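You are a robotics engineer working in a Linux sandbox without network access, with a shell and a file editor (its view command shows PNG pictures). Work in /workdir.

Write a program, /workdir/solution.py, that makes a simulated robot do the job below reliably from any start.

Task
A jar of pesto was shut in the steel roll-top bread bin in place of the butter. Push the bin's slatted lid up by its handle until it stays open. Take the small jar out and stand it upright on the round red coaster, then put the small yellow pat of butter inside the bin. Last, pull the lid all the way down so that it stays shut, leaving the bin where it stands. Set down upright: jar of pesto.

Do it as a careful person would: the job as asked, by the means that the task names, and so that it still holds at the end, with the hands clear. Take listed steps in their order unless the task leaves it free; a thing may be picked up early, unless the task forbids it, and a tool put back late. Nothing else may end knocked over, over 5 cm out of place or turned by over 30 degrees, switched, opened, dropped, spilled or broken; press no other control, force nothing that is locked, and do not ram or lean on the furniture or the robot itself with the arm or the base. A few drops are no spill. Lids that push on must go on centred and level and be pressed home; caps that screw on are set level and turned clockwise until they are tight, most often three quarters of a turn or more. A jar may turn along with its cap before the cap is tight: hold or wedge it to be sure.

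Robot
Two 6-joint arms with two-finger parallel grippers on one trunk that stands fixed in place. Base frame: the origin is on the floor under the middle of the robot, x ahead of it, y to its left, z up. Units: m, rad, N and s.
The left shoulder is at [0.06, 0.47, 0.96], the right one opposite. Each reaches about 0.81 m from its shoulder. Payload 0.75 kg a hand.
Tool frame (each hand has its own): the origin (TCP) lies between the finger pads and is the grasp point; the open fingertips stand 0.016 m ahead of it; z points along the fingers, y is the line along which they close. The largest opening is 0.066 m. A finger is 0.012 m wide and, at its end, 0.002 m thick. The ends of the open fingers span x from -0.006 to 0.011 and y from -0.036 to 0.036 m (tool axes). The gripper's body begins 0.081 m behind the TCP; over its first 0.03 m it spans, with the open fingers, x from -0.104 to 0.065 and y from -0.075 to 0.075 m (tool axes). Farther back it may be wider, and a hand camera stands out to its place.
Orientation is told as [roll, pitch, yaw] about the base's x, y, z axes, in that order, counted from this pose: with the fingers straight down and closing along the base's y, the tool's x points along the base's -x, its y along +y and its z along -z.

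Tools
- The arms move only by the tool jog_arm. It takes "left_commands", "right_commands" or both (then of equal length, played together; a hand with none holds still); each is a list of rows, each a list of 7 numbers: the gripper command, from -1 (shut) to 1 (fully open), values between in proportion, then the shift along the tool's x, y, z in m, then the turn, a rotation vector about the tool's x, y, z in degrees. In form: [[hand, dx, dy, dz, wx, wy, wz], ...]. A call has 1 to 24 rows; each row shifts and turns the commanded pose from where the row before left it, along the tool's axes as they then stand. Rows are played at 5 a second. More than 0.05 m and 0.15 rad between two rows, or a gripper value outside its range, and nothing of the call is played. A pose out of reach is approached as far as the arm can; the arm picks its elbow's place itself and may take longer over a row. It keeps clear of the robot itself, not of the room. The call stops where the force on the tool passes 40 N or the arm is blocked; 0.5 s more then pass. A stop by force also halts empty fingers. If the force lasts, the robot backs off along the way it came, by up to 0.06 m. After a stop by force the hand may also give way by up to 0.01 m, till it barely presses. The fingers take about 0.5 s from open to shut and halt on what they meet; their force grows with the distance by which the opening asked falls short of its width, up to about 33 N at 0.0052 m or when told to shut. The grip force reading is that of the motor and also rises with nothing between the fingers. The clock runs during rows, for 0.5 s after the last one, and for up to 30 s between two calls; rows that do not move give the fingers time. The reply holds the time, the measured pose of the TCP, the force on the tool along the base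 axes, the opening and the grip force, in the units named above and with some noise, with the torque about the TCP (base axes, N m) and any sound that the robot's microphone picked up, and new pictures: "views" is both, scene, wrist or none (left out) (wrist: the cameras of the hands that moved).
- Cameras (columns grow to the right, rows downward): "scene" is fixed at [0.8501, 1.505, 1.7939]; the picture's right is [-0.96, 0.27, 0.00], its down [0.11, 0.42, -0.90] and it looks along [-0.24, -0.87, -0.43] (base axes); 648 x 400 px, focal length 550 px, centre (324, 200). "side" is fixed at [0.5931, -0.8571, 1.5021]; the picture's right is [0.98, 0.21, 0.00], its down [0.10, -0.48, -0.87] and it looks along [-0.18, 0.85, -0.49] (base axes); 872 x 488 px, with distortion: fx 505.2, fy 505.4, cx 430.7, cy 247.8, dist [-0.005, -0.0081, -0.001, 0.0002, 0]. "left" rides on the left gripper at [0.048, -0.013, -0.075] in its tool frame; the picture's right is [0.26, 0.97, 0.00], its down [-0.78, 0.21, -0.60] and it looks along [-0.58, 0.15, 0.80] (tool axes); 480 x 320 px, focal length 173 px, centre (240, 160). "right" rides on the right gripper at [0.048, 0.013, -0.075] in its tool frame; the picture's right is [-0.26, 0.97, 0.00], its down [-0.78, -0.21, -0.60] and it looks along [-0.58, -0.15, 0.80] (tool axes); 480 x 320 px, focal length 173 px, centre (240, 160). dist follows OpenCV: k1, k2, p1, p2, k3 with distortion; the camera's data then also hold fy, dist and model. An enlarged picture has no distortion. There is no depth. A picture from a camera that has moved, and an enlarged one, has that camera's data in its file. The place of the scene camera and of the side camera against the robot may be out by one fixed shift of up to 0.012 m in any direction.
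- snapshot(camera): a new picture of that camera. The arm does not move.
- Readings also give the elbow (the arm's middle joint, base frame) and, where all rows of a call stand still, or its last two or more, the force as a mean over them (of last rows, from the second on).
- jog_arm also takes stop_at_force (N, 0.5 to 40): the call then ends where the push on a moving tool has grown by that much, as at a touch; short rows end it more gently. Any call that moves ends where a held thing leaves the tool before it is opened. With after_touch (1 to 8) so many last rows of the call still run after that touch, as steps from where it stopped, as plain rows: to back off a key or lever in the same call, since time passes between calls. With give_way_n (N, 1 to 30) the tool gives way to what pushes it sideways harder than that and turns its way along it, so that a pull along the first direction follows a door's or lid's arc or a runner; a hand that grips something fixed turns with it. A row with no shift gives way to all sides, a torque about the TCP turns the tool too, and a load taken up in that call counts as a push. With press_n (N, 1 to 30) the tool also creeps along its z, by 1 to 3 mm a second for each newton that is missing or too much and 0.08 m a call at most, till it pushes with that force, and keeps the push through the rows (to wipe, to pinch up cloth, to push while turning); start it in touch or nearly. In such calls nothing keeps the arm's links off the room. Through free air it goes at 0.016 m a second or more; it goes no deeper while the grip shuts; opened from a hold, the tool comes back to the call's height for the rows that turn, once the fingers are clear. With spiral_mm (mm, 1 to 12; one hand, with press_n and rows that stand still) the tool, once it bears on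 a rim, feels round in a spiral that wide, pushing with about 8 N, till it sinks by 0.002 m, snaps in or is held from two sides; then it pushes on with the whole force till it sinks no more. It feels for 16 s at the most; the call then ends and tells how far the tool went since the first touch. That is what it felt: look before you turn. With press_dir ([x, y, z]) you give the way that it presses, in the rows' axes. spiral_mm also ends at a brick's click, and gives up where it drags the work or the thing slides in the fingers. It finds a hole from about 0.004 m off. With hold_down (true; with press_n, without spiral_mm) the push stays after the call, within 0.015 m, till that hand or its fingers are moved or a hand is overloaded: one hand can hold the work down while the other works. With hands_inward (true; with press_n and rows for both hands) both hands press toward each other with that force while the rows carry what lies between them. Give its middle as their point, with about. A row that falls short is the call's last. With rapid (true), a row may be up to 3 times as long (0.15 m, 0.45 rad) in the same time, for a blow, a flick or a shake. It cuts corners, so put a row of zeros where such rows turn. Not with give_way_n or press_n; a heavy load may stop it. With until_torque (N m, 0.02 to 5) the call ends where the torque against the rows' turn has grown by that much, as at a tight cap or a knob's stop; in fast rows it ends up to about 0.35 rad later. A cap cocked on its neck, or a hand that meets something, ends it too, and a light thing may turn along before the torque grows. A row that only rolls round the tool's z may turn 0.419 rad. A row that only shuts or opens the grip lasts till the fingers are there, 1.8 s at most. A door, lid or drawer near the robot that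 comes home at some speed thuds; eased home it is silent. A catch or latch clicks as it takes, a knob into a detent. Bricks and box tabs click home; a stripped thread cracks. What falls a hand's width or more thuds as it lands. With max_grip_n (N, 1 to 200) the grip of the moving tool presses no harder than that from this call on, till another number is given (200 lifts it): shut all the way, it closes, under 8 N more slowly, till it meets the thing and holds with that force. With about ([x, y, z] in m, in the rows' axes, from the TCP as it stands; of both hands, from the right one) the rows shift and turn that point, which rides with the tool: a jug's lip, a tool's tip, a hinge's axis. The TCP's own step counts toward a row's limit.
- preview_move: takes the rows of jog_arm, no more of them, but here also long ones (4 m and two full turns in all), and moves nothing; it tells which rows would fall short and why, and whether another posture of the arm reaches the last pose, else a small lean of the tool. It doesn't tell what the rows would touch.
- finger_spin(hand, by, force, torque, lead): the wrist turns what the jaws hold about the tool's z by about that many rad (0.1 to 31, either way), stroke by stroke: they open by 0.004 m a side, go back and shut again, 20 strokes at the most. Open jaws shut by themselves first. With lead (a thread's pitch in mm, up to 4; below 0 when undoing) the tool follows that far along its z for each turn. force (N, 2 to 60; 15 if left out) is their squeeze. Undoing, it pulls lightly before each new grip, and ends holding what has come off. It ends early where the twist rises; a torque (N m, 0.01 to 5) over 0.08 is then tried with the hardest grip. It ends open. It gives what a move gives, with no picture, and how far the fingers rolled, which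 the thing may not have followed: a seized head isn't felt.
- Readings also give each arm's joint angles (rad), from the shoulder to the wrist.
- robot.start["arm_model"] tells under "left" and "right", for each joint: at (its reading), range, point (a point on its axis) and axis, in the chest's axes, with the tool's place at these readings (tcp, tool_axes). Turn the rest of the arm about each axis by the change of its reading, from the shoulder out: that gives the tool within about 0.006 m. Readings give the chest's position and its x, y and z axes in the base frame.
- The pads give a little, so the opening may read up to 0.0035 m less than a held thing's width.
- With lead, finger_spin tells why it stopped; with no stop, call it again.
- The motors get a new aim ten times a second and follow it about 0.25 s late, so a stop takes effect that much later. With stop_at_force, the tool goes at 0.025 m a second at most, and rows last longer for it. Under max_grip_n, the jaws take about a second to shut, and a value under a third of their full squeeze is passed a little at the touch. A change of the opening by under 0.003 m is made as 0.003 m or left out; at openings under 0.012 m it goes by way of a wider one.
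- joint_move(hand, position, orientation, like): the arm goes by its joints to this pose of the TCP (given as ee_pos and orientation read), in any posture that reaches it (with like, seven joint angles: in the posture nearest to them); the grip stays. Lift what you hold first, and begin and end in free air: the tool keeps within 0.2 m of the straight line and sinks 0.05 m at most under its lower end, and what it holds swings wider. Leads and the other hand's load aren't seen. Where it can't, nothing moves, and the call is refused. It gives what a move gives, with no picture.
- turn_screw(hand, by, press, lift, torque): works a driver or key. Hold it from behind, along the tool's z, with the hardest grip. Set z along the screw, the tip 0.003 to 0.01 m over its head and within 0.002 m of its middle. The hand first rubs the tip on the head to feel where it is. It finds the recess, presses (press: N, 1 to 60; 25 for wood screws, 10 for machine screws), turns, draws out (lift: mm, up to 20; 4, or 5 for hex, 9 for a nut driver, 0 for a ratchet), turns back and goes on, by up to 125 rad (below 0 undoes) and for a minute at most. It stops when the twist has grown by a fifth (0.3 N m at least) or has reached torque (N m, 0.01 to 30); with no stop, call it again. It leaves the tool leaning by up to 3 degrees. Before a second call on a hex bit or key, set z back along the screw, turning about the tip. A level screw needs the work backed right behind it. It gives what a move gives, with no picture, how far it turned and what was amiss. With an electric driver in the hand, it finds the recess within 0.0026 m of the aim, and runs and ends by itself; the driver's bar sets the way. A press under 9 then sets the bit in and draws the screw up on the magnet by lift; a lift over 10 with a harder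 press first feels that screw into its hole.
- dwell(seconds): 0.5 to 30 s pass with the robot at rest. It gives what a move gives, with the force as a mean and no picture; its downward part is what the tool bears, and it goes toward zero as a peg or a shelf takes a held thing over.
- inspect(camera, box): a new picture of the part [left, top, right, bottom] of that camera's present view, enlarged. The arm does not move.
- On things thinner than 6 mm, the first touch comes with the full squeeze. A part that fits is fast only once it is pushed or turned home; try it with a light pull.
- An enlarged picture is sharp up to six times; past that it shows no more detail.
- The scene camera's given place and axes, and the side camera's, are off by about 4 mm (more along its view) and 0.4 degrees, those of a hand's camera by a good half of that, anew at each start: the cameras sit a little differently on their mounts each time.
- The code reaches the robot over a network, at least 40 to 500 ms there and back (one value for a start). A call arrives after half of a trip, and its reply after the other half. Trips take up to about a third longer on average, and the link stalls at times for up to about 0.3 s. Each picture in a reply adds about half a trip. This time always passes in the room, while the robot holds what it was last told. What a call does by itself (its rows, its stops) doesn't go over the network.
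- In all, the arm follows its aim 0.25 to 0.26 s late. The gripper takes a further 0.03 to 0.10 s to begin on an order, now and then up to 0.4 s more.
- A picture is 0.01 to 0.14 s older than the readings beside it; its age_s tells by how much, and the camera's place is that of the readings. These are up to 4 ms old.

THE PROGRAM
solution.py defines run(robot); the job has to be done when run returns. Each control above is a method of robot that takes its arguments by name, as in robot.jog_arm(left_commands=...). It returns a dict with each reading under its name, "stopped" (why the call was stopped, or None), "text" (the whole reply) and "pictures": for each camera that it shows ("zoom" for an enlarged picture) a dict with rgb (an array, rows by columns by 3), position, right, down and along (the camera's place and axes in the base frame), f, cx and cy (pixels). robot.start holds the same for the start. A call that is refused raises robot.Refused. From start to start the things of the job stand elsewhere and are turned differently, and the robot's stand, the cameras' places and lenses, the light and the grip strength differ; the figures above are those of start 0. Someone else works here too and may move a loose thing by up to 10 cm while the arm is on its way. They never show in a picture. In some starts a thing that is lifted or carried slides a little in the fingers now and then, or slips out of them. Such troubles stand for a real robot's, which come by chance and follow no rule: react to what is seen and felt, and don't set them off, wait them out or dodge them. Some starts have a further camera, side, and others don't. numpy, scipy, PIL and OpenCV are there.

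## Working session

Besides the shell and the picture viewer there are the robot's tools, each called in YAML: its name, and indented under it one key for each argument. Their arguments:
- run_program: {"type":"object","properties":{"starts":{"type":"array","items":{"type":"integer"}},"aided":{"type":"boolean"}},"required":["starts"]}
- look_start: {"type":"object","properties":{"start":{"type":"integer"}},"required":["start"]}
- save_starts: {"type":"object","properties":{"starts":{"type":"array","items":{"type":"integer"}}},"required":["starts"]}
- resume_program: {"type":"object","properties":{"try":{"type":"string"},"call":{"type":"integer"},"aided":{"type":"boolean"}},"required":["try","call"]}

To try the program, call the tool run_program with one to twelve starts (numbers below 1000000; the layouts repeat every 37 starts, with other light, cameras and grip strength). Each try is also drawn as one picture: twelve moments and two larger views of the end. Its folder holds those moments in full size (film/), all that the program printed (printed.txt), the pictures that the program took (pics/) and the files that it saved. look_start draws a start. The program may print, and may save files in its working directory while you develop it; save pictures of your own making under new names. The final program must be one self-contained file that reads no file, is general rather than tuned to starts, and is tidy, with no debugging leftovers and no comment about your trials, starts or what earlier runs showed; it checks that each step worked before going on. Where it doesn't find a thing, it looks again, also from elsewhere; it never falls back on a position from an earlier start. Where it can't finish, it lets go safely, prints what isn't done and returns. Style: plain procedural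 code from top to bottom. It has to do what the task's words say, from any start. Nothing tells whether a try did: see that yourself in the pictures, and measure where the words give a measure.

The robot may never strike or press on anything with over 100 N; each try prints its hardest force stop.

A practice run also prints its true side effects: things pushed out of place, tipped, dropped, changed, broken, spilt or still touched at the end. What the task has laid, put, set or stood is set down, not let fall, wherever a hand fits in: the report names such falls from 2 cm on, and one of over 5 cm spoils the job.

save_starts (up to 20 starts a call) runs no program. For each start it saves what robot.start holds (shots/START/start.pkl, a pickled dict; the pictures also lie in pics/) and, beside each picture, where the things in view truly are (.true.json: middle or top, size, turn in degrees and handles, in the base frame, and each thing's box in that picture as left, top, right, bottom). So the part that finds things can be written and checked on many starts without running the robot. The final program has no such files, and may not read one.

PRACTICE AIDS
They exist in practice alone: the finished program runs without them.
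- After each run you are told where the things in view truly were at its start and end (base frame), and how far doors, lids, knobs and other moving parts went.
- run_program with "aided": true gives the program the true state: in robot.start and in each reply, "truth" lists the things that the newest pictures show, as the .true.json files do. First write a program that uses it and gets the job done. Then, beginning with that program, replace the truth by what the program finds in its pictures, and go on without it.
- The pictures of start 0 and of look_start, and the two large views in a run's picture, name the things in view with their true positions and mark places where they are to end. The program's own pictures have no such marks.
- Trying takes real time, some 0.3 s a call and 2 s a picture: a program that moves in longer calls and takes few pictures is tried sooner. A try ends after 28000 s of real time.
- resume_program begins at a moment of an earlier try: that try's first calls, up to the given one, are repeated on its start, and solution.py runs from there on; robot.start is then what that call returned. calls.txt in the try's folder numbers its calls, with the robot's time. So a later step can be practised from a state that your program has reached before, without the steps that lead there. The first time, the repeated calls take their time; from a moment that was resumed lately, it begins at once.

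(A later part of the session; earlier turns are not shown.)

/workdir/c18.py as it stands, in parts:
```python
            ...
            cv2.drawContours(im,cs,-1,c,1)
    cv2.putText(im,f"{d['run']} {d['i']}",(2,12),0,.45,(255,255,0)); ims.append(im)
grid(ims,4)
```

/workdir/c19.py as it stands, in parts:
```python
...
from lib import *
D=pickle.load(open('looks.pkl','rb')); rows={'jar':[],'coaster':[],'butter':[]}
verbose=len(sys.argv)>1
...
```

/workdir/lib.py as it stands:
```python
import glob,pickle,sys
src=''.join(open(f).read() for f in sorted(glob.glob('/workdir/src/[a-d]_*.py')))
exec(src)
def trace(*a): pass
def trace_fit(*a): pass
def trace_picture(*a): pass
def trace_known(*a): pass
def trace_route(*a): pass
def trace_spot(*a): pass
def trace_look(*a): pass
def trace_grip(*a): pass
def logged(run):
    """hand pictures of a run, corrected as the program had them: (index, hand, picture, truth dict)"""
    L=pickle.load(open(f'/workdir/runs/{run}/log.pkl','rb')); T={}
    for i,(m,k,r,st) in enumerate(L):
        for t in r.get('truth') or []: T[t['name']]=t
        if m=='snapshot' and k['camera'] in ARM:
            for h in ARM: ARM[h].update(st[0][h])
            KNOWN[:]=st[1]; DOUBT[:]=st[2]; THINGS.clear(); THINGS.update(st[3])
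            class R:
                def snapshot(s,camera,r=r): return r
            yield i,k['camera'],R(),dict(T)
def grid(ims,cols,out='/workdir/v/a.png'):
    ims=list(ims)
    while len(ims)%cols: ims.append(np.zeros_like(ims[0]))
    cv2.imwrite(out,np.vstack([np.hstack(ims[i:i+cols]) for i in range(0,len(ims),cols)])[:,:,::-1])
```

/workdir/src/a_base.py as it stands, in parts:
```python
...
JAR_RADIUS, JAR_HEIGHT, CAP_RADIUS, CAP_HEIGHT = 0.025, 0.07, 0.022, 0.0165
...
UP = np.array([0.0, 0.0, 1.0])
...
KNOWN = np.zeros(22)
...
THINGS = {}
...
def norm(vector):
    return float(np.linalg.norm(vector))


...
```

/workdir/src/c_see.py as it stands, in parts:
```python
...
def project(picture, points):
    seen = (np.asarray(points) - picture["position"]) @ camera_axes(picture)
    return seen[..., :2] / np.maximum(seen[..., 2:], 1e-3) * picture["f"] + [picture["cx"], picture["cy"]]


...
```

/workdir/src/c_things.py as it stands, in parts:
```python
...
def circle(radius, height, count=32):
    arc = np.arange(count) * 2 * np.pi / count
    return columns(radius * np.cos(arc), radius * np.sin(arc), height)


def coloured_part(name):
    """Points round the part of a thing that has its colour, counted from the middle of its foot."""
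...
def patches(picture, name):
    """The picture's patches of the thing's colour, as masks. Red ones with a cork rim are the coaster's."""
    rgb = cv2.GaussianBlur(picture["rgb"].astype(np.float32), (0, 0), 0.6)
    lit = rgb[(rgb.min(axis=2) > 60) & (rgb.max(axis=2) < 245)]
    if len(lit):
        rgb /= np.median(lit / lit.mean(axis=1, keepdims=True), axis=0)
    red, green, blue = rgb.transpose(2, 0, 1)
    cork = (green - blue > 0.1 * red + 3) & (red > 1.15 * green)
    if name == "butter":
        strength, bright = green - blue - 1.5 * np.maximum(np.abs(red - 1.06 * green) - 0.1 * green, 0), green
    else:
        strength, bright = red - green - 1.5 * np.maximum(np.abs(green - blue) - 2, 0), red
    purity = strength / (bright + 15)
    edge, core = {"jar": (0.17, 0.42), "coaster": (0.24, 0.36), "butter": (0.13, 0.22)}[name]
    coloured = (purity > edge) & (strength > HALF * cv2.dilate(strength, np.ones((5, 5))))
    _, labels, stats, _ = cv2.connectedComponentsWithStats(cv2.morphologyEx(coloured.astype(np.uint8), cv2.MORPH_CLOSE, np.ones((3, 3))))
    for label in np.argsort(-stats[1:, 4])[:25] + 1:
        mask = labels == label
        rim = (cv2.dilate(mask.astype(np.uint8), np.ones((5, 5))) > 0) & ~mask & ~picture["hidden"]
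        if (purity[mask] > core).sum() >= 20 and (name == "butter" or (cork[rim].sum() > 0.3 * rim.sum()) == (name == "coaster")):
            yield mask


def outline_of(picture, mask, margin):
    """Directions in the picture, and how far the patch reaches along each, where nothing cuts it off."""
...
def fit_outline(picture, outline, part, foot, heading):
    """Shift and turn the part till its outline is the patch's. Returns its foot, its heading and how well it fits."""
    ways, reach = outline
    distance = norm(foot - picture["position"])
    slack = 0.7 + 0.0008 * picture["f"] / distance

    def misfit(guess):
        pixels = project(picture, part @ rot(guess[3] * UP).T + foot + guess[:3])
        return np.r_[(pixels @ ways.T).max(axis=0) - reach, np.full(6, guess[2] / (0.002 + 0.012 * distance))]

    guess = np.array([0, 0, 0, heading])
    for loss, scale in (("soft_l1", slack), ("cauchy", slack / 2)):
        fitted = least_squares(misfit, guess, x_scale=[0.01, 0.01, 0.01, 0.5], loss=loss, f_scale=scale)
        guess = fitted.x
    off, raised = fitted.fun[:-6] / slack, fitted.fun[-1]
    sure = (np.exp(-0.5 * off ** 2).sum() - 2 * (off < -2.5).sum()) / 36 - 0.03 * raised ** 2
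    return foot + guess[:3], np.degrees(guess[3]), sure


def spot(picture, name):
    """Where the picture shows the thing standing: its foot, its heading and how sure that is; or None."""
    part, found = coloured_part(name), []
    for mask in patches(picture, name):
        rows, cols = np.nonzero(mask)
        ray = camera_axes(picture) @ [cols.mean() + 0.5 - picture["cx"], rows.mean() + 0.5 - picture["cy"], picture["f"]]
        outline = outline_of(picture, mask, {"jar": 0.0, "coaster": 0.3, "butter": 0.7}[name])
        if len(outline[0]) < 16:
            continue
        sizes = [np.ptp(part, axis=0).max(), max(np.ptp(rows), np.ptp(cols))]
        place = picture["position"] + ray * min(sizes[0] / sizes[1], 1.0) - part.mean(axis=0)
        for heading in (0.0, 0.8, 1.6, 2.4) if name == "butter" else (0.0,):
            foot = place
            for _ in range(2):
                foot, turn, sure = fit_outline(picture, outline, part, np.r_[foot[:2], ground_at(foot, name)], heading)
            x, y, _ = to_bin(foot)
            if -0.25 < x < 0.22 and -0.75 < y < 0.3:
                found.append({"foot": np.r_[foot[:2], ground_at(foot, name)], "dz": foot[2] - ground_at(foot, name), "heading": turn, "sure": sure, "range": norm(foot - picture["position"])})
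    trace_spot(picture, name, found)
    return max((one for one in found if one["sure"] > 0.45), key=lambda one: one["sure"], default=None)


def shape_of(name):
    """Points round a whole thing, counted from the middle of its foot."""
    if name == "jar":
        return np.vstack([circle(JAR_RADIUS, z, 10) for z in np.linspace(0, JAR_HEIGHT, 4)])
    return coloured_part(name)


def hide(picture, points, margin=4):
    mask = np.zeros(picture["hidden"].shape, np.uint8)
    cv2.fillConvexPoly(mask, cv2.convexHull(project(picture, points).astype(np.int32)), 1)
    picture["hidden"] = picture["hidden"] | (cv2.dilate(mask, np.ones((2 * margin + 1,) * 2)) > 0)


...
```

```bash
cd /workdir && cat > c20.py <<'EOF'
from lib import *
D=pickle.load(open('looks.pkl','rb'))
name=sys.argv[1]
for HALF in (0,0.35,0.45,0.55):
    M=[]
    for d in D:
        if d['loaded'] or name not in d['tr']: continue
        KNOWN[:]=d['known']; THINGS.clear(); THINGS.update(d['things']); p=dict(d['p'])
        t=d['tr'][name]; u=project(p,t+[0,0,{'jar':.062,'coaster':.005,'butter':.007}[name]]); rg=norm(t-p['position'])
        if not((t-p['position'])@np.array(p['along'])>0.02 and 5<u[0]<475 and 5<u[1]<315 and rg<0.45): continue
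        for m in patches(p,name):
            r,c=np.nonzero(m)
            if norm(np.array([c.mean(),r.mean()])-u)<15: M.append((d,p,m,t,rg)); break
    for margin in ((0,0.3,0.6) if name=='jar' else (0.7,1.0)):
        out=[]
        for d,p,m,t,rg in M:
            o=outline_of(p,m,margin)
            if len(o[0])<16: continue
            f,h,sure=max((fit_outline(p,o,coloured_part(name),t,h) for h in ((0,.8,1.6,2.4) if name=='butter' else (0,))),key=lambda x:x[2])
            w=(t-p['position'])[:2]; w/=norm(w); out.append((rg,(f-t)[:2]@w*1000,(f-t)[2]*1000,sure))
        out=np.array(out); s=''
        for a,b in((0,.2),(.2,.3),(.3,.45)):
            q=out[(out[:,0]>a)&(out[:,0]<b)]; s+=' | n%d e %.1f±%.1f dz %.1f±%.1f sure %.2f %.2f'%(len(q),q[:,1].mean(),q[:,1].std(),q[:,2].mean(),q[:,2].std(),*np.percentile(q[:,3],[10,50]))
        print(HALF,margin,s)
EOF
python c20.py jar & python c20.py butter > /tmp/b.txt; wait; cat /tmp/b.txt
```

```text
0 0  | n13 e 6.2±4.2 dz 0.5±2.0 sure 0.80 0.85 | n63 e 2.8±6.4 dz -1.6±2.8 sure 0.85 0.92 | n28 e -0.3±5.8 dz -1.6±2.8 sure 0.50 0.84
0 0.3  | n13 e 4.4±4.2 dz 0.6±1.9 sure 0.80 0.86 | n63 e 0.1±6.0 dz -0.2±2.5 sure 0.85 0.93 | n28 e -3.0±4.5 dz 0.1±2.2 sure 0.49 0.86
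0 0.6  | n13 e 2.7±4.2 dz 0.7±1.8 sure 0.80 0.86 | n63 e -2.5±6.0 dz 1.2±2.4 sure 0.84 0.93 | n28 e -5.9±4.6 dz 1.9±2.9 sure 0.48 0.85
0.35 0  | n13 e 6.2±4.2 dz 0.5±2.0 sure 0.80 0.85 | n63 e 2.8±6.4 dz -1.6±2.8 sure 0.85 0.92 | n28 e -0.3±5.8 dz -1.6±2.8 sure 0.50 0.84
0.35 0.3  | n13 e 4.4±4.2 dz 0.6±1.9 sure 0.80 0.86 | n63 e 0.1±6.0 dz -0.2±2.5 sure 0.85 0.93 | n28 e -3.0±4.5 dz 0.1±2.2 sure 0.49 0.86
0.35 0.6  | n13 e 2.7±4.2 dz 0.7±1.8 sure 0.80 0.86 | n63 e -2.5±6.0 dz 1.2±2.4 sure 0.84 0.93 | n28 e -5.9±4.6 dz 1.9±2.9 sure 0.48 0.85
0.45 0  | n13 e 6.2±4.2 dz 0.5±2.0 sure 0.80 0.85 | n63 e 2.8±6.4 dz -1.6±2.8 sure 0.85 0.92 | n28 e -0.3±5.8 dz -1.6±2.8 sure 0.50 0.84
0.45 0.3  | n13 e 4.4±4.2 dz 0.6±1.9 sure 0.80 0.86 | n63 e 0.1±6.0 dz -0.2±2.5 sure 0.85 0.93 | n28 e -3.0±4.5 dz 0.1±2.2 sure 0.49 0.86
0.45 0.6  | n13 e 2.7±4.2 dz 0.7±1.8 sure 0.80 0.86 | n63 e -2.5±6.0 dz 1.2±2.4 sure 0.84 0.93 | n28 e -5.9±4.6 dz 1.9±2.9 sure 0.48 0.85
0.55 0  | n13 e 6.2±4.2 dz 0.5±2.0 sure 0.80 0.85 | n63 e 2.8±6.4 dz -1.6±2.8 sure 0.85 0.92 | n28 e -0.3±5.8 dz -1.6±2.8 sure 0.50 0.84
0.55 0.3  | n13 e 4.4±4.2 dz 0.6±1.9 sure 0.80 0.86 | n63 e 0.1±6.0 dz -0.2±2.5 sure 0.85 0.93 | n28 e -3.0±4.5 dz 0.1±2.2 sure 0.49 0.86
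0.55 0.6  | n13 e 2.7±4.2 dz 0.7±1.8 sure 0.80 0.86 | n63 e -2.5±6.0 dz 1.2±2.4 sure 0.84 0.93 | n28 e -5.9±4.6 dz 1.9±2.9 sure 0.48 0.85
0 0.7  | n22 e 7.7±4.0 dz -3.2±2.5 sure 0.86 0.91 | n34 e 8.9±5.0 dz -7.4±4.5 sure 0.78 0.87 | n38 e 20.1±34.7 dz -10.9±9.3 sure 0.58 0.78
0 1.0  | n22 e 6.0±4.0 dz -2.0±2.3 sure 0.89 0.92 | n34 e 5.3±4.7 dz -4.2±3.9 sure 0.85 0.92 | n38 e 7.3±15.7 dz -3.7±4.1 sure 0.70 0.88
0.35 0.7  | n22 e 7.7±4.0 dz -3.2±2.5 sure 0.86 0.91 | n34 e 8.9±5.0 dz -7.4±4.5 sure 0.78 0.87 | n38 e 20.1±34.7 dz -10.9±9.3 sure 0.58 0.78
0.35 1.0  | n22 e 6.0±4.0 dz -2.0±2.3 sure 0.89 0.92 | n34 e 5.3±4.7 dz -4.2±3.9 sure 0.85 0.92 | n38 e 7.3±15.7 dz -3.7±4.1 sure 0.70 0.88
0.45 0.7  | n22 e 7.7±4.0 dz -3.2±2.5 sure 0.86 0.91 | n34 e 8.9±5.0 dz -7.4±4.5 sure 0.78 0.87 | n38 e 20.1±34.7 dz -10.9±9.3 sure 0.58 0.78
0.45 1.0  | n22 e 6.0±4.0 dz -2.0±2.3 sure 0.89 0.92 | n34 e 5.3±4.7 dz -4.2±3.9 sure 0.85 0.92 | n38 e 7.3±15.7 dz -3.7±4.1 sure 0.70 0.88
0.55 0.7  | n22 e 7.7±4.0 dz -3.2±2.5 sure 0.86 0.91 | n34 e 8.9±5.0 dz -7.4±4.5 sure 0.78 0.87 | n38 e 20.1±34.7 dz -10.9±9.3 sure 0.58 0.78
0.55 1.0  | n22 e 6.0±4.0 dz -2.0±2.3 sure 0.89 0.92 | n34 e 5.3±4.7 dz -4.2±3.9 sure 0.85 0.92 | n38 e 7.3±15.7 dz -3.7±4.1 sure 0.70 0.88
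```

```bash
cd /workdir && sed -i 's/^for HALF in (0,0.35,0.45,0.55):/import lib\nfor HALF in (0,0.35,0.5):\n    lib.HALF=HALF/; s/(0,0.3,0.6) if name==.jar. else (0.7,1.0)/(0,0.3,0.6) if name=="jar" else (0.7,1.0,1.3)/' c20.py && (python c20.py jar & python c20.py butter > /tmp/b.txt; wait; cat /tmp/b.txt)
```

```text
0 0  | n13 e 1.6±3.6 dz 1.1±1.9 sure 0.77 0.88 | n63 e -3.4±5.3 dz 1.1±3.0 sure 0.74 0.89 | n25 e -9.3±6.2 dz 3.5±5.1 sure 0.39 0.71
0 0.3  | n13 e -0.0±3.6 dz 1.2±1.8 sure 0.77 0.87 | n63 e -5.5±6.3 dz 2.4±3.1 sure 0.70 0.88 | n25 e -12.0±8.1 dz 5.2±6.1 sure 0.29 0.66
0 0.6  | n13 e -1.6±3.5 dz 1.3±1.8 sure 0.77 0.87 | n63 e -8.1±5.3 dz 3.7±3.3 sure 0.65 0.87 | n25 e -14.8±9.8 dz 6.9±7.0 sure 0.25 0.60
0.35 0  | n13 e 4.0±4.2 dz 0.8±1.8 sure 0.79 0.86 | n63 e 0.1±6.2 dz -0.2±2.7 sure 0.85 0.93 | n28 e 10.1±72.1 dz 0.7±3.3 sure 0.47 0.83
0.35 0.3  | n13 e 2.3±4.2 dz 0.9±1.8 sure 0.79 0.87 | n63 e -2.5±6.1 dz 1.1±2.6 sure 0.82 0.94 | n28 e -5.9±6.5 dz 2.9±4.8 sure 0.46 0.80
0.35 0.6  | n13 e 0.6±4.1 dz 1.0±1.7 sure 0.79 0.88 | n63 e -5.0±6.5 dz 2.5±2.7 sure 0.79 0.93 | n28 e -9.7±6.6 dz 4.8±5.3 sure 0.45 0.77
0.5 0  | n13 e 7.4±4.2 dz 0.4±2.0 sure 0.80 0.85 | n63 e 4.4±6.0 dz -2.5±3.0 sure 0.85 0.91 | n29 e 1.2±6.6 dz -2.5±3.3 sure 0.48 0.83
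0.5 0.3  | n13 e 5.6±4.1 dz 0.5±1.9 sure 0.80 0.85 | n63 e 1.5±5.6 dz -1.0±2.6 sure 0.85 0.92 | n29 e -1.6±5.3 dz -0.8±2.5 sure 0.48 0.84
0.5 0.6  | n13 e 3.9±4.0 dz 0.7±1.9 sure 0.80 0.85 | n63 e -1.0±5.7 dz 0.4±2.4 sure 0.85 0.93 | n29 e -4.1±4.5 dz 0.8±2.4 sure 0.47 0.84
0 0.7  | n22 e 5.3±4.7 dz -1.2±3.1 sure 0.85 0.91 | n34 e 3.4±6.6 dz -2.3±6.4 sure 0.81 0.89 | n38 e 8.7±35.4 dz -2.8±8.4 sure 0.63 0.87
0 1.0  | n22 e 3.6±4.7 dz -0.1±3.1 sure 0.86 0.91 | n34 e -0.2±6.6 dz 0.8±6.4 sure 0.78 0.90 | n38 e 1.6±18.6 dz 0.4±5.5 sure 0.64 0.89
0 1.3  | n22 e 2.0±4.7 dz 1.0±3.1 sure 0.86 0.91 | n34 e -3.2±7.0 dz 3.4±6.7 sure 0.71 0.92 | n38 e -4.8±13.2 dz 3.4±6.6 sure 0.57 0.88
0.35 0.7  | n22 e 6.4±4.1 dz -2.1±2.4 sure 0.88 0.92 | n34 e 5.7±5.0 dz -4.4±4.3 sure 0.83 0.91 | n38 e 10.2±34.8 dz -4.1±7.7 sure 0.69 0.89
0.35 1.0  | n22 e 4.8±4.0 dz -1.0±2.2 sure 0.90 0.93 | n34 e 2.7±4.5 dz -1.8±3.6 sure 0.88 0.93 | n38 e 3.4±17.1 dz -1.1±3.7 sure 0.66 0.91
0.35 1.3  | n22 e 3.2±3.9 dz 0.0±2.1 sure 0.90 0.92 | n34 e 0.1±4.1 dz 0.3±3.6 sure 0.88 0.93 | n38 e -1.6±8.0 dz 1.0±3.1 sure 0.65 0.91
0.5 0.7  | n22 e 8.9±3.7 dz -4.1±2.6 sure 0.84 0.91 | n34 e 11.9±5.3 dz -10.1±4.8 sure 0.70 0.83 | n38 e 24.3±33.0 dz -13.6±11.0 sure 0.38 0.72
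0.5 1.0  | n22 e 7.0±3.7 dz -2.8±2.4 sure 0.87 0.92 | n34 e 7.7±5.2 dz -6.3±4.5 sure 0.79 0.91 | n38 e 12.3±27.7 dz -6.2±7.3 sure 0.61 0.83
0.5 1.3  | n22 e 5.4±3.6 dz -1.6±2.2 sure 0.90 0.93 | n34 e 4.4±4.9 dz -3.4±3.8 sure 0.86 0.93 | n38 e 3.9±5.8 dz -2.3±2.8 sure 0.73 0.90
```

```bash
cd /workdir && sed -i 's/{"jar": 0.0, "coaster": 0.3, "butter": 0.7}\[name\]/1.4 if name == "butter" else 0.4/; s/strength > HALF \*/strength > 0.45 */; /^HALF = /d' src/c_things.py && python c19.py v
```

```text
jar near n 13 missed 0 wrong 0 mean [3.8 1.4] sd [4.2 2.5] max [15.1  6.9] sure [0.72 0.85]
     012_start36 45 0.14 0.59 [15.  7.]
jar far n 97 missed 10 wrong 0 mean [-2.1  1.1] sd [4.4 2.2] max [17.3  7.5] sure [0.55 0.93]
     011_start4 48 0.34 0.88 [10. -1.]
     011_start4 51 0.26 0.86 [17. -0.]
     011_start4 62 0.35 None None
     012_start1 104 0.33 None None
     012_start17 28 0.44 None None
     012_start17 53 0.27 0.85 [-9. -1.]
     012_start17 137 0.39 None None
     012_start29 69 0.24 0.86 [6. 7.]
     012_start32 54 0.33 None None
     012_start32 59 0.39 0.94 [-10.   4.]
     012_start32 63 0.24 None None
     012_start32 69 0.34 0.88 [-10.   2.]
     012_start32 98 0.29 None None
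     012_start32 117 0.32 None None
     012_start32 121 0.39 0.89 [-10.   5.]
     012_start32 125 0.24 None None
     012_start32 131 0.34 0.85 [-10.   2.]
     012_start36 65 0.33 None None
coaster far n 16 missed 6 wrong 0 mean [-0.8 -0. ] sd [3.4 1.7] max [6.6 3.3] sure [0.74 0.99]
     011_start13 30 0.23 None None
     011_start13 34 0.23 None None
     011_start13 38 0.24 None None
     011_start4 33 0.33 None None
     012_start17 68 0.35 None None
     012_start32 33 0.25 None None
coaster under n 90 missed 24 wrong 0 mean [-1.  1.] sd [5.3 2. ] max [29.9  5.1] sure [0.46 0.71]
     012_start1 81 0.24 None None
     012_start1 85 0.31 None None
     012_start1 96 0.39 None None
     012_start1 104 0.34 None None
     012_start1 106 0.32 None None
     012_start17 137 0.39 None None
     012_start17 148 0.47 0.48 [15.  3.]
     012_start29 54 0.24 None None
     012_start29 69 0.24 0.46 [10.  5.]
     012_start29 83 0.24 None None
     012_start32 49 0.27 None None
     012_start32 50 0.27 None None
     012_start32 54 0.35 None None
     012_start32 63 0.25 None None
     012_start32 69 0.35 None None
     012_start32 78 0.40 0.48 [30.  4.]
     012_start32 94 0.23 None None
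     012_start32 98 0.30 None None
     012_start32 109 0.37 None None
     012_start32 112 0.27 None None
     012_start32 117 0.34 None None
     012_start32 125 0.25 None None
     012_start32 131 0.35 None None
     012_start32 140 0.26 None None
     012_start32 157 0.18 None None
     012_start36 65 0.33 None None
     012_start36 84 0.31 None None
coaster loaded n 10 missed 1 wrong 0 mean [-2.5 -0.3] sd [4.4 2.6] max [12.1  6.4] sure [0.53 0.62]
     012_start1 39 0.22 0.53 [-12.  -1.]
     012_start36 52 0.21 None None
butter near n 22 missed 0 wrong 0 mean [3.9 1.9] sd [3.8 3.7] max [13.3  8.9] sure [0.88 0.92]
     011_start13 70 0.15 0.92 [13.  4.]
     012_start29 69 0.16 0.94 [8. 5.]
     012_start29 83 0.16 0.95 [8. 4.]
     012_start29 98 0.16 0.94 [8. 4.]
     012_start36 87 0.15 0.85 [9. 4.]
butter far n 81 missed 5 wrong 0 mean [1.7 0.8] sd [5.3 2.3] max [17.7  7. ] sure [0.68 0.93]
     011_start13 32 0.39 None None
     011_start13 38 0.40 None None
     011_start13 52 0.40 0.94 [12.  4.]
     012_start1 45 0.50 0.92 [10. -1.]
     012_start1 46 0.50 0.89 [10.  0.]
     012_start1 48 0.50 0.89 [9. 1.]
     012_start17 45 0.41 None None
     012_start17 68 0.41 None None
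     012_start17 151 0.45 0.65 [12.  4.]
     012_start17 152 0.45 0.61 [13.  4.]
     012_start3 44 0.58 0.93 [18.  1.]
     012_start32 157 0.32 None None
     012_start36 60 0.28 0.9 [9. 3.]
     012_start36 61 0.28 0.92 [9. 3.]
     012_start36 63 0.28 0.89 [10.  3.]
     012_start36 81 0.28 0.92 [9. 3.]
     012_start36 82 0.28 0.92 [9. 3.]
```

```bash
cd /workdir && cat > c21.py <<'EOF'
from lib import *
import lib
D=pickle.load(open('looks.pkl','rb')); ims=[]
want=[('012_start32',49),('012_start32',112),('012_start32',140),('012_start32',94),('012_start1',81),('012_start29',54),('012_start36',52),('012_start1',39),('012_start36',45),('011_start4',51),('012_start32',33),('011_start13',30)]
F=[]
lib.trace_spot=lambda p,n,f:F.append((n,[round(x['sure'],2) for x in f]))
for d in D:
    if (d['run'],d['i']) not in want: continue
    KNOWN[:]=d['known']; THINGS.clear(); THINGS.update(d['things']); p=dict(d['p']); F.clear()
    j=None if d['loaded'] else spot(p,'jar')
    if j: hide(p,shape_of('jar')+j['foot'],1)
    spot(p,'coaster')
    u=project(p,d['tr']['jar' if d['i']==45 else 'coaster']+.02*UP); c0,r0=np.clip(u,0,[479,319]).astype(int); h=56; k=3
    im=cv2.resize((255*(np.pad(p['rgb'],((h,h),(h,h),(0,0)))[r0:r0+2*h,c0:c0+2*h]/255.)**.7).astype(np.uint8),None,fx=k,fy=k,interpolation=cv2.INTER_NEAREST)
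    def draw(m,c):
        cs,_=cv2.findContours(cv2.resize(np.pad(m,h)[r0:r0+2*h,c0:c0+2*h].astype(np.uint8),None,fx=k,fy=k,interpolation=cv2.INTER_NEAREST),cv2.RETR_LIST,cv2.CHAIN_APPROX_NONE)
        cv2.drawContours(im,cs,-1,c,1)
    draw(p['hidden'],(0,0,255)); n_=[]
    for n,c in(('jar',(0,255,0)),('coaster',(0,200,255))):
        for m in patches(p,n):
            draw(m,c); n_.append((n[0],len(outline_of(p,m,0)[0])))
    print(d['run'],d['i'],F,n_)
    cv2.putText(im,f"{d['run']} {d['i']}",(2,12),0,.45,(255,255,0)); ims.append(im)
grid(ims,4)
EOF
python c21.py
```

```text
011_start13 30 [('jar', [np.float64(0.88)]), ('coaster', [np.float64(0.44)])] [('j', 0), ('c', 16)]
011_start4 51 [('jar', [np.float64(0.86)]), ('coaster', [np.float64(0.46)])] [('j', 0), ('c', 18)]
012_start1 39 [('coaster', [np.float64(0.53)])] [('j', 0), ('j', 36), ('c', 19)]
012_start1 81 [('jar', [np.float64(0.53)]), ('coaster', [])] [('j', 0), ('c', 13)]
012_start29 54 [('jar', [np.float64(0.89)]), ('coaster', [np.float64(0.44)])] [('j', 1), ('c', 16)]
012_start32 33 [('jar', [np.float64(0.79)]), ('coaster', [np.float64(0.44)])] [('j', 2), ('c', 17)]
012_start32 49 [('jar', [np.float64(0.94), np.float64(-2.66)]), ('coaster', [np.float64(0.43)])] [('j', 0), ('j', 36), ('c', 18)]
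012_start32 94 [('jar', [np.float64(0.92)]), ('coaster', [])] [('j', 1), ('c', 11), ('c', 3)]
012_start32 112 [('jar', [np.float64(0.93)]), ('coaster', [np.float64(0.43)])] [('j', 0), ('c', 16)]
012_start32 140 [('jar', [np.float64(0.28)]), ('coaster', [np.float64(0.33)])] [('j', 18), ('c', 18)]
012_start36 45 [('jar', [np.float64(0.59)]), ('coaster', [])] [('j', 3)]
012_start36 52 [('coaster', [np.float64(0.39)])] [('j', 10), ('c', 36)]
```

View /workdir/v/a.png

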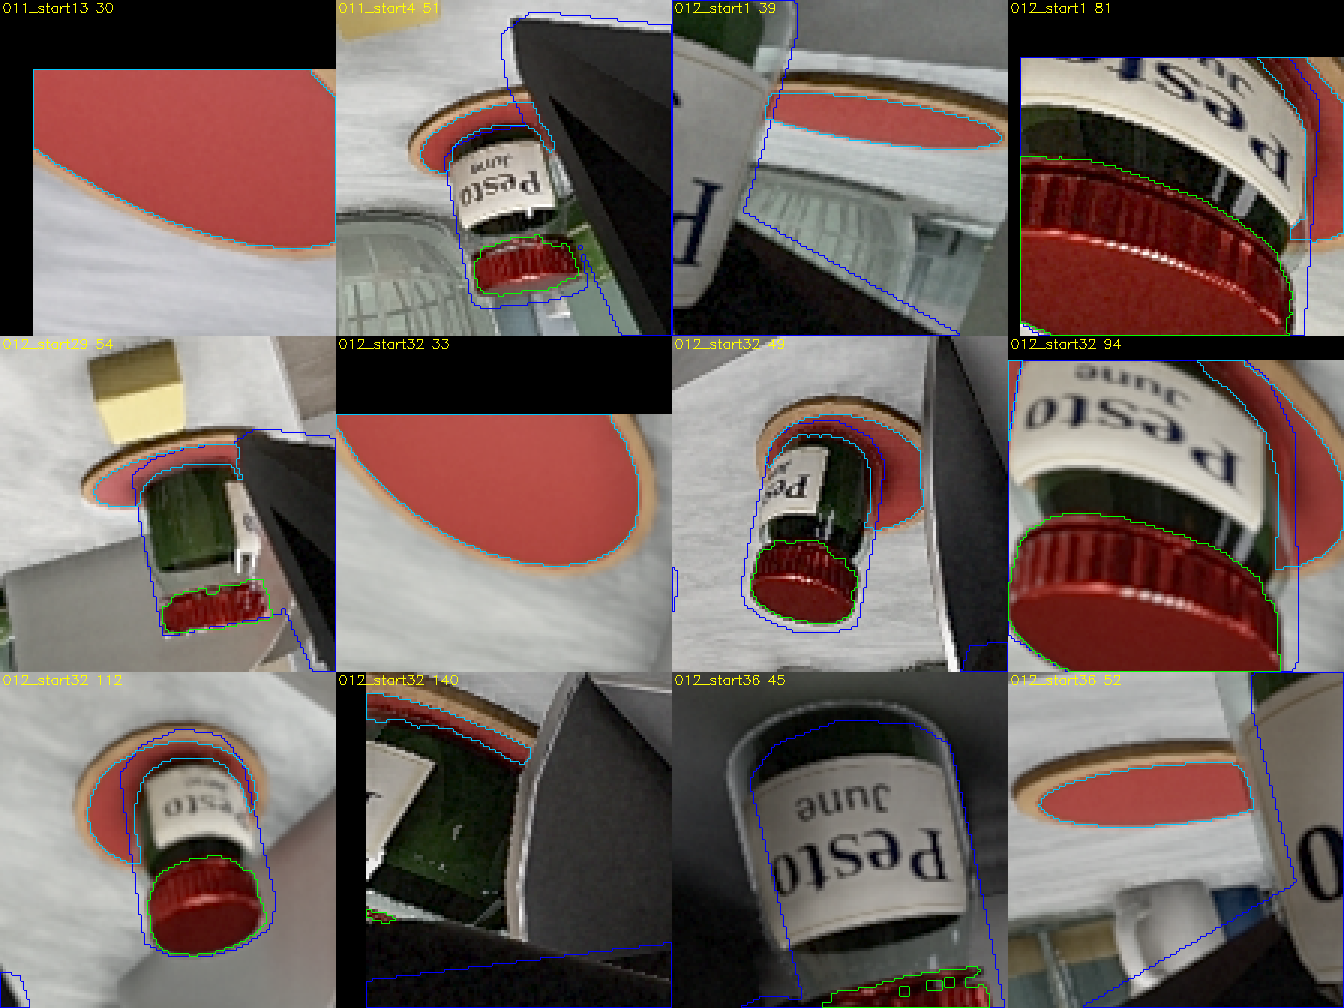

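```bash
cd /workdir && cat > c22.py <<'EOF'
from lib import *
import lib
D=pickle.load(open('looks.pkl','rb')); ims=[]
for d in D:
    if d['loaded'] or 'jar' not in d['tr'] or norm(d['tr']['jar']-d['p']['position'])>0.2: continue
    KNOWN[:]=d['known']; THINGS.clear(); THINGS.update(d['things']); p=dict(d['p'])
    j=spot(p,'jar')
    if not j: continue
    u=project(p,d['tr']['jar']+.055*UP); c0,r0=np.clip(u,0,[479,319]).astype(int); h=70; k=2
    im=cv2.resize((255*(np.pad(p['rgb'],((h,h),(h,h),(0,0)))[r0:r0+2*h,c0:c0+2*h]/255.)**.6).astype(np.uint8),None,fx=k,fy=k,interpolation=cv2.INTER_NEAREST)
    def draw(m,c):
        cs,_=cv2.findContours(cv2.resize(np.pad(m,h)[r0:r0+2*h,c0:c0+2*h].astype(np.uint8),None,fx=k,fy=k,interpolation=cv2.INTER_NEAREST),cv2.RETR_LIST,cv2.CHAIN_APPROX_NONE)
        cv2.drawContours(im,cs,-1,c,1)
    draw(p['hidden'],(0,0,255))
    for m in patches(p,'jar'): draw(m,(0,255,0))
    for pts,c in ((coloured_part('jar'),(255,255,0)),(np.vstack([circle(JAR_RADIUS,0),circle(JAR_RADIUS,0.05)]),(0,255,255))):
        cv2.polylines(im,[cv2.convexHull(((project(p,pts+j['foot']+j['dz']*UP)-[c0-h,r0-h])*k).astype(np.int32))],True,c,1)
    cv2.putText(im,f"{d['run']} {d['i']} {j['sure']:.2f} {j['dz']*1000:.0f}",(2,12),0,.4,(255,255,0)); ims.append(im)
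grid(ims,5)
EOF
python c22.py
```

```text
(no output)
```

View /workdir/v/a.png

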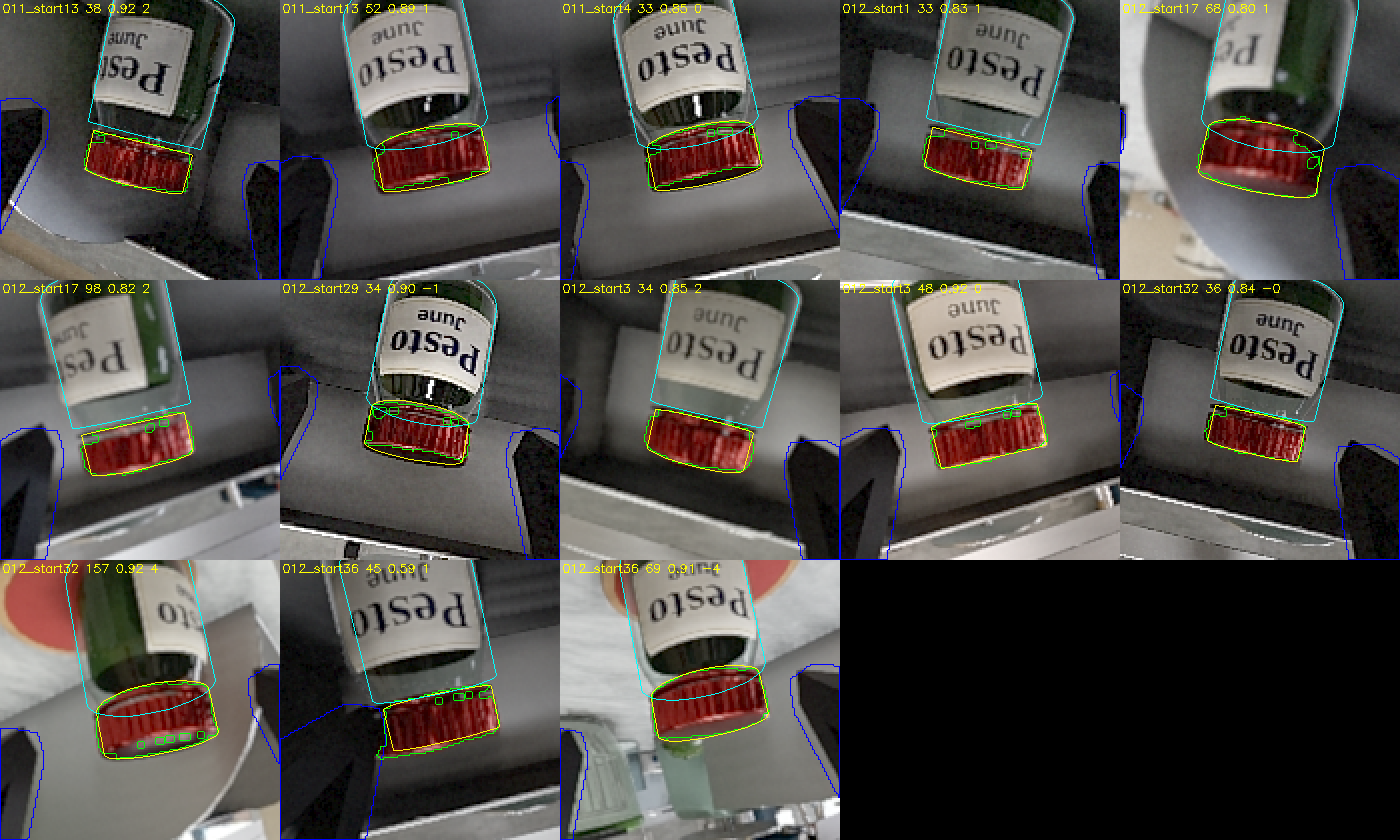

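```bash
cd /workdir && grep -h -B4 "grip before" runs/01[12]_*/trace.txt | grep "move\|grip" | cut -c1-100 | head -90
```

```text
[107] move left 0 [ 1.5  3.8 -0.1]
[110] move left 0 [0.5 0.8 1.1]
[113] move left 0 [0.1 0.4 2.2]
[113] grip before left jar opening 0.066 tcp-foot [ 2.9 -1.9 42.5]
[150] move right 0 [ 1.  -1.7  0.2]
[153] move right 0 [-0.2 -0.9  0.8]
[155] move right 0 [-0.1 -0.8  0.9]
[155] grip before right jar opening 0.066 tcp-foot [ 2.9  0.2 40.5]
[193] move right 0 [ 0.2 -0.4  3.1]
[196] move right 0 [ 1.2 -1.1  2.4]
[198] move right 0 [ 0.  -1.3  2.9]
[198] grip before right butter opening 0.0557 tcp-foot [-2.7 -5.5 19.7]
[78] move right 0 [-0.2 -0.3  0. ]
[80] move right 0 [ 0.8 -0.9  1.2]
[82] move right 0 [ 0.4 -0.8  0.9]
[82] grip before right jar opening 0.0661 tcp-foot [ 3.5 -0.3 40.4]
[113] move right 0 [-1.  -0.9  0.1]
[115] move right 0 [-0.2  0.1  0.1]
[117] move right 0 [-0.3 -0.3  1.8]
[117] grip before right butter opening 0.0555 tcp-foot [-3.9 -2.1 19.2]
[88] move left 0 [2.4 2.6 0.9]
[90] move left 0 [1.2 1.6 1.8]
[92] move left 0 [0.2 1.  1.1]
[92] grip before left jar opening 0.0661 tcp-foot [ 3.7  0.5 41.4]
[145] move right 0 [-0.9 -0.8  2.8]
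[147] move right 0 [-0.7  1.   0.8]
[149] move right 0 [ 1.7 -0.5  0.8]
[149] grip before right butter opening 0.056 tcp-foot [-2.7 -3.6 17.2]
[170] move right 0 [1.6 1.3 2.2]
[173] move right 0 [-0.7  0.3 -2.1]
[175] move right 0 [-1.8  0.4  0.6]
[175] grip before right butter opening 0.056 tcp-foot [-6.5 -2.1 17.1]
[215] move left 0 [-0.6  1.7  0.4]
[217] move left 0 [ 0.1  0.4 -0.1]
[220] move left 0 [0.3 0.  2.6]
[220] grip before left butter opening 0.056 tcp-foot [-2.   4.5 19.4]
[81] move right 0 [-0.3  0.7  4.6]
[82] move right 1 [0.9 0.9 4.3]
[83] move right 2 [2.3 1.5 4.1]
[84] move right 3 [2.3 1.6 4.1]
[84] grip before right butter opening 0.0559 tcp-foot [-1.9 -0.5 21.2]
[138] move right 0 [-0.5  1.3  4.5]
[139] move right 1 [0.7 1.6 4.3]
[140] move right 2 [1.1 1.7 4.1]
[141] move right 3 [0.9 1.6 4.3]
[141] grip before right butter opening 0.0559 tcp-foot [-3.5 -0.7 21.1]
[168] move left 1 [ 2.6 -0.2  2.4]
[169] move left 0 [-0.4  0.3  0.1]
[171] move left 0 [ 0.1  1.2 -0.9]
[171] grip before left jar opening 0.066 tcp-foot [ 1.2 -1.7 38.6]
[209] move right 0 [-2.1  0.8  4.7]
[210] move right 1 [-0.4  1.   4.6]
[211] move right 2 [0.5 1.1 4.3]
[212] move right 3 [1.5 1.4 4.3]
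[212] grip before right butter opening 0.0561 tcp-foot [-2.8 -0.7 21.1]
[234] move right 0 [-2.4 -0.9 -3.2]
[236] move right 0 [ 0.3  1.8 -1.6]
[238] move right 0 [ 2.4 -1.5  1.8]
[238] grip before right jar opening 0.066 tcp-foot [ 5.4  0.3 41.9]
[277] move right 0 [-2.2 -3.8 -0.2]
[279] move right 0 [0.8 1.  0.5]
[281] move right 0 [ 0.5 -0.9  3.6]
[281] grip before right butter opening 0.0559 tcp-foot [-4.2 -1.8 20.6]
[319] move left 1 [-0.3  0.3  0.9]
[321] move left 0 [-0.6 -0.7 -0.5]
[323] move left 0 [ 1.5 -0.5  3.6]
[323] grip before left butter opening 0.0559 tcp-foot [-0.6  4.  20.4]
[82] move left 0 [ 1.2  5.  -0.5]
[84] move left 0 [-0.3 -0.1  0.4]
[86] move left 0 [0.4 0.5 1.5]
[86] grip before left jar opening 0.0661 tcp-foot [ 3.5  0.2 41. ]
[130] move right 0 [ 1.2 -4.8  5.7]
[131] move right 1 [ 2.6 -2.3  5.6]
[132] move right 2 [ 3.1 -1.5  5.6]
[133] move right 3 [ 3.  -1.5  5.5]
[133] grip before right butter opening 0.056 tcp-foot [ 1.6 -7.  21.6]
[160] move right 0 [ 0.6 -3.6  5.5]
[161] move right 1 [ 2.  -2.   5.9]
[162] move right 2 [ 2.6 -0.4  5.6]
[163] move right 3 [ 2.8 -0.5  5.5]
[163] grip before right butter opening 0.056 tcp-foot [ 1.4 -6.1 21.5]
[188] move right 0 [ 2.8 -2.3  5.5]
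[189] move right 1 [ 3.6 -1.9  5.4]
[190] move right 2 [ 3.4 -2.   5.5]
[191] move right 3 [ 3.3 -1.5  5.7]
[191] grip before right butter opening 0.0553 tcp-foot [ 2.1 -7.  22. ]
[219] move right 0 [ 1.7 -4.4  5.6]
[220] move right 1 [ 2.7 -2.4  5.7]
[221] move right 2 [ 2.8 -2.2  5.7]
[222] move right 3 [ 2.8 -2.   5.7]
```

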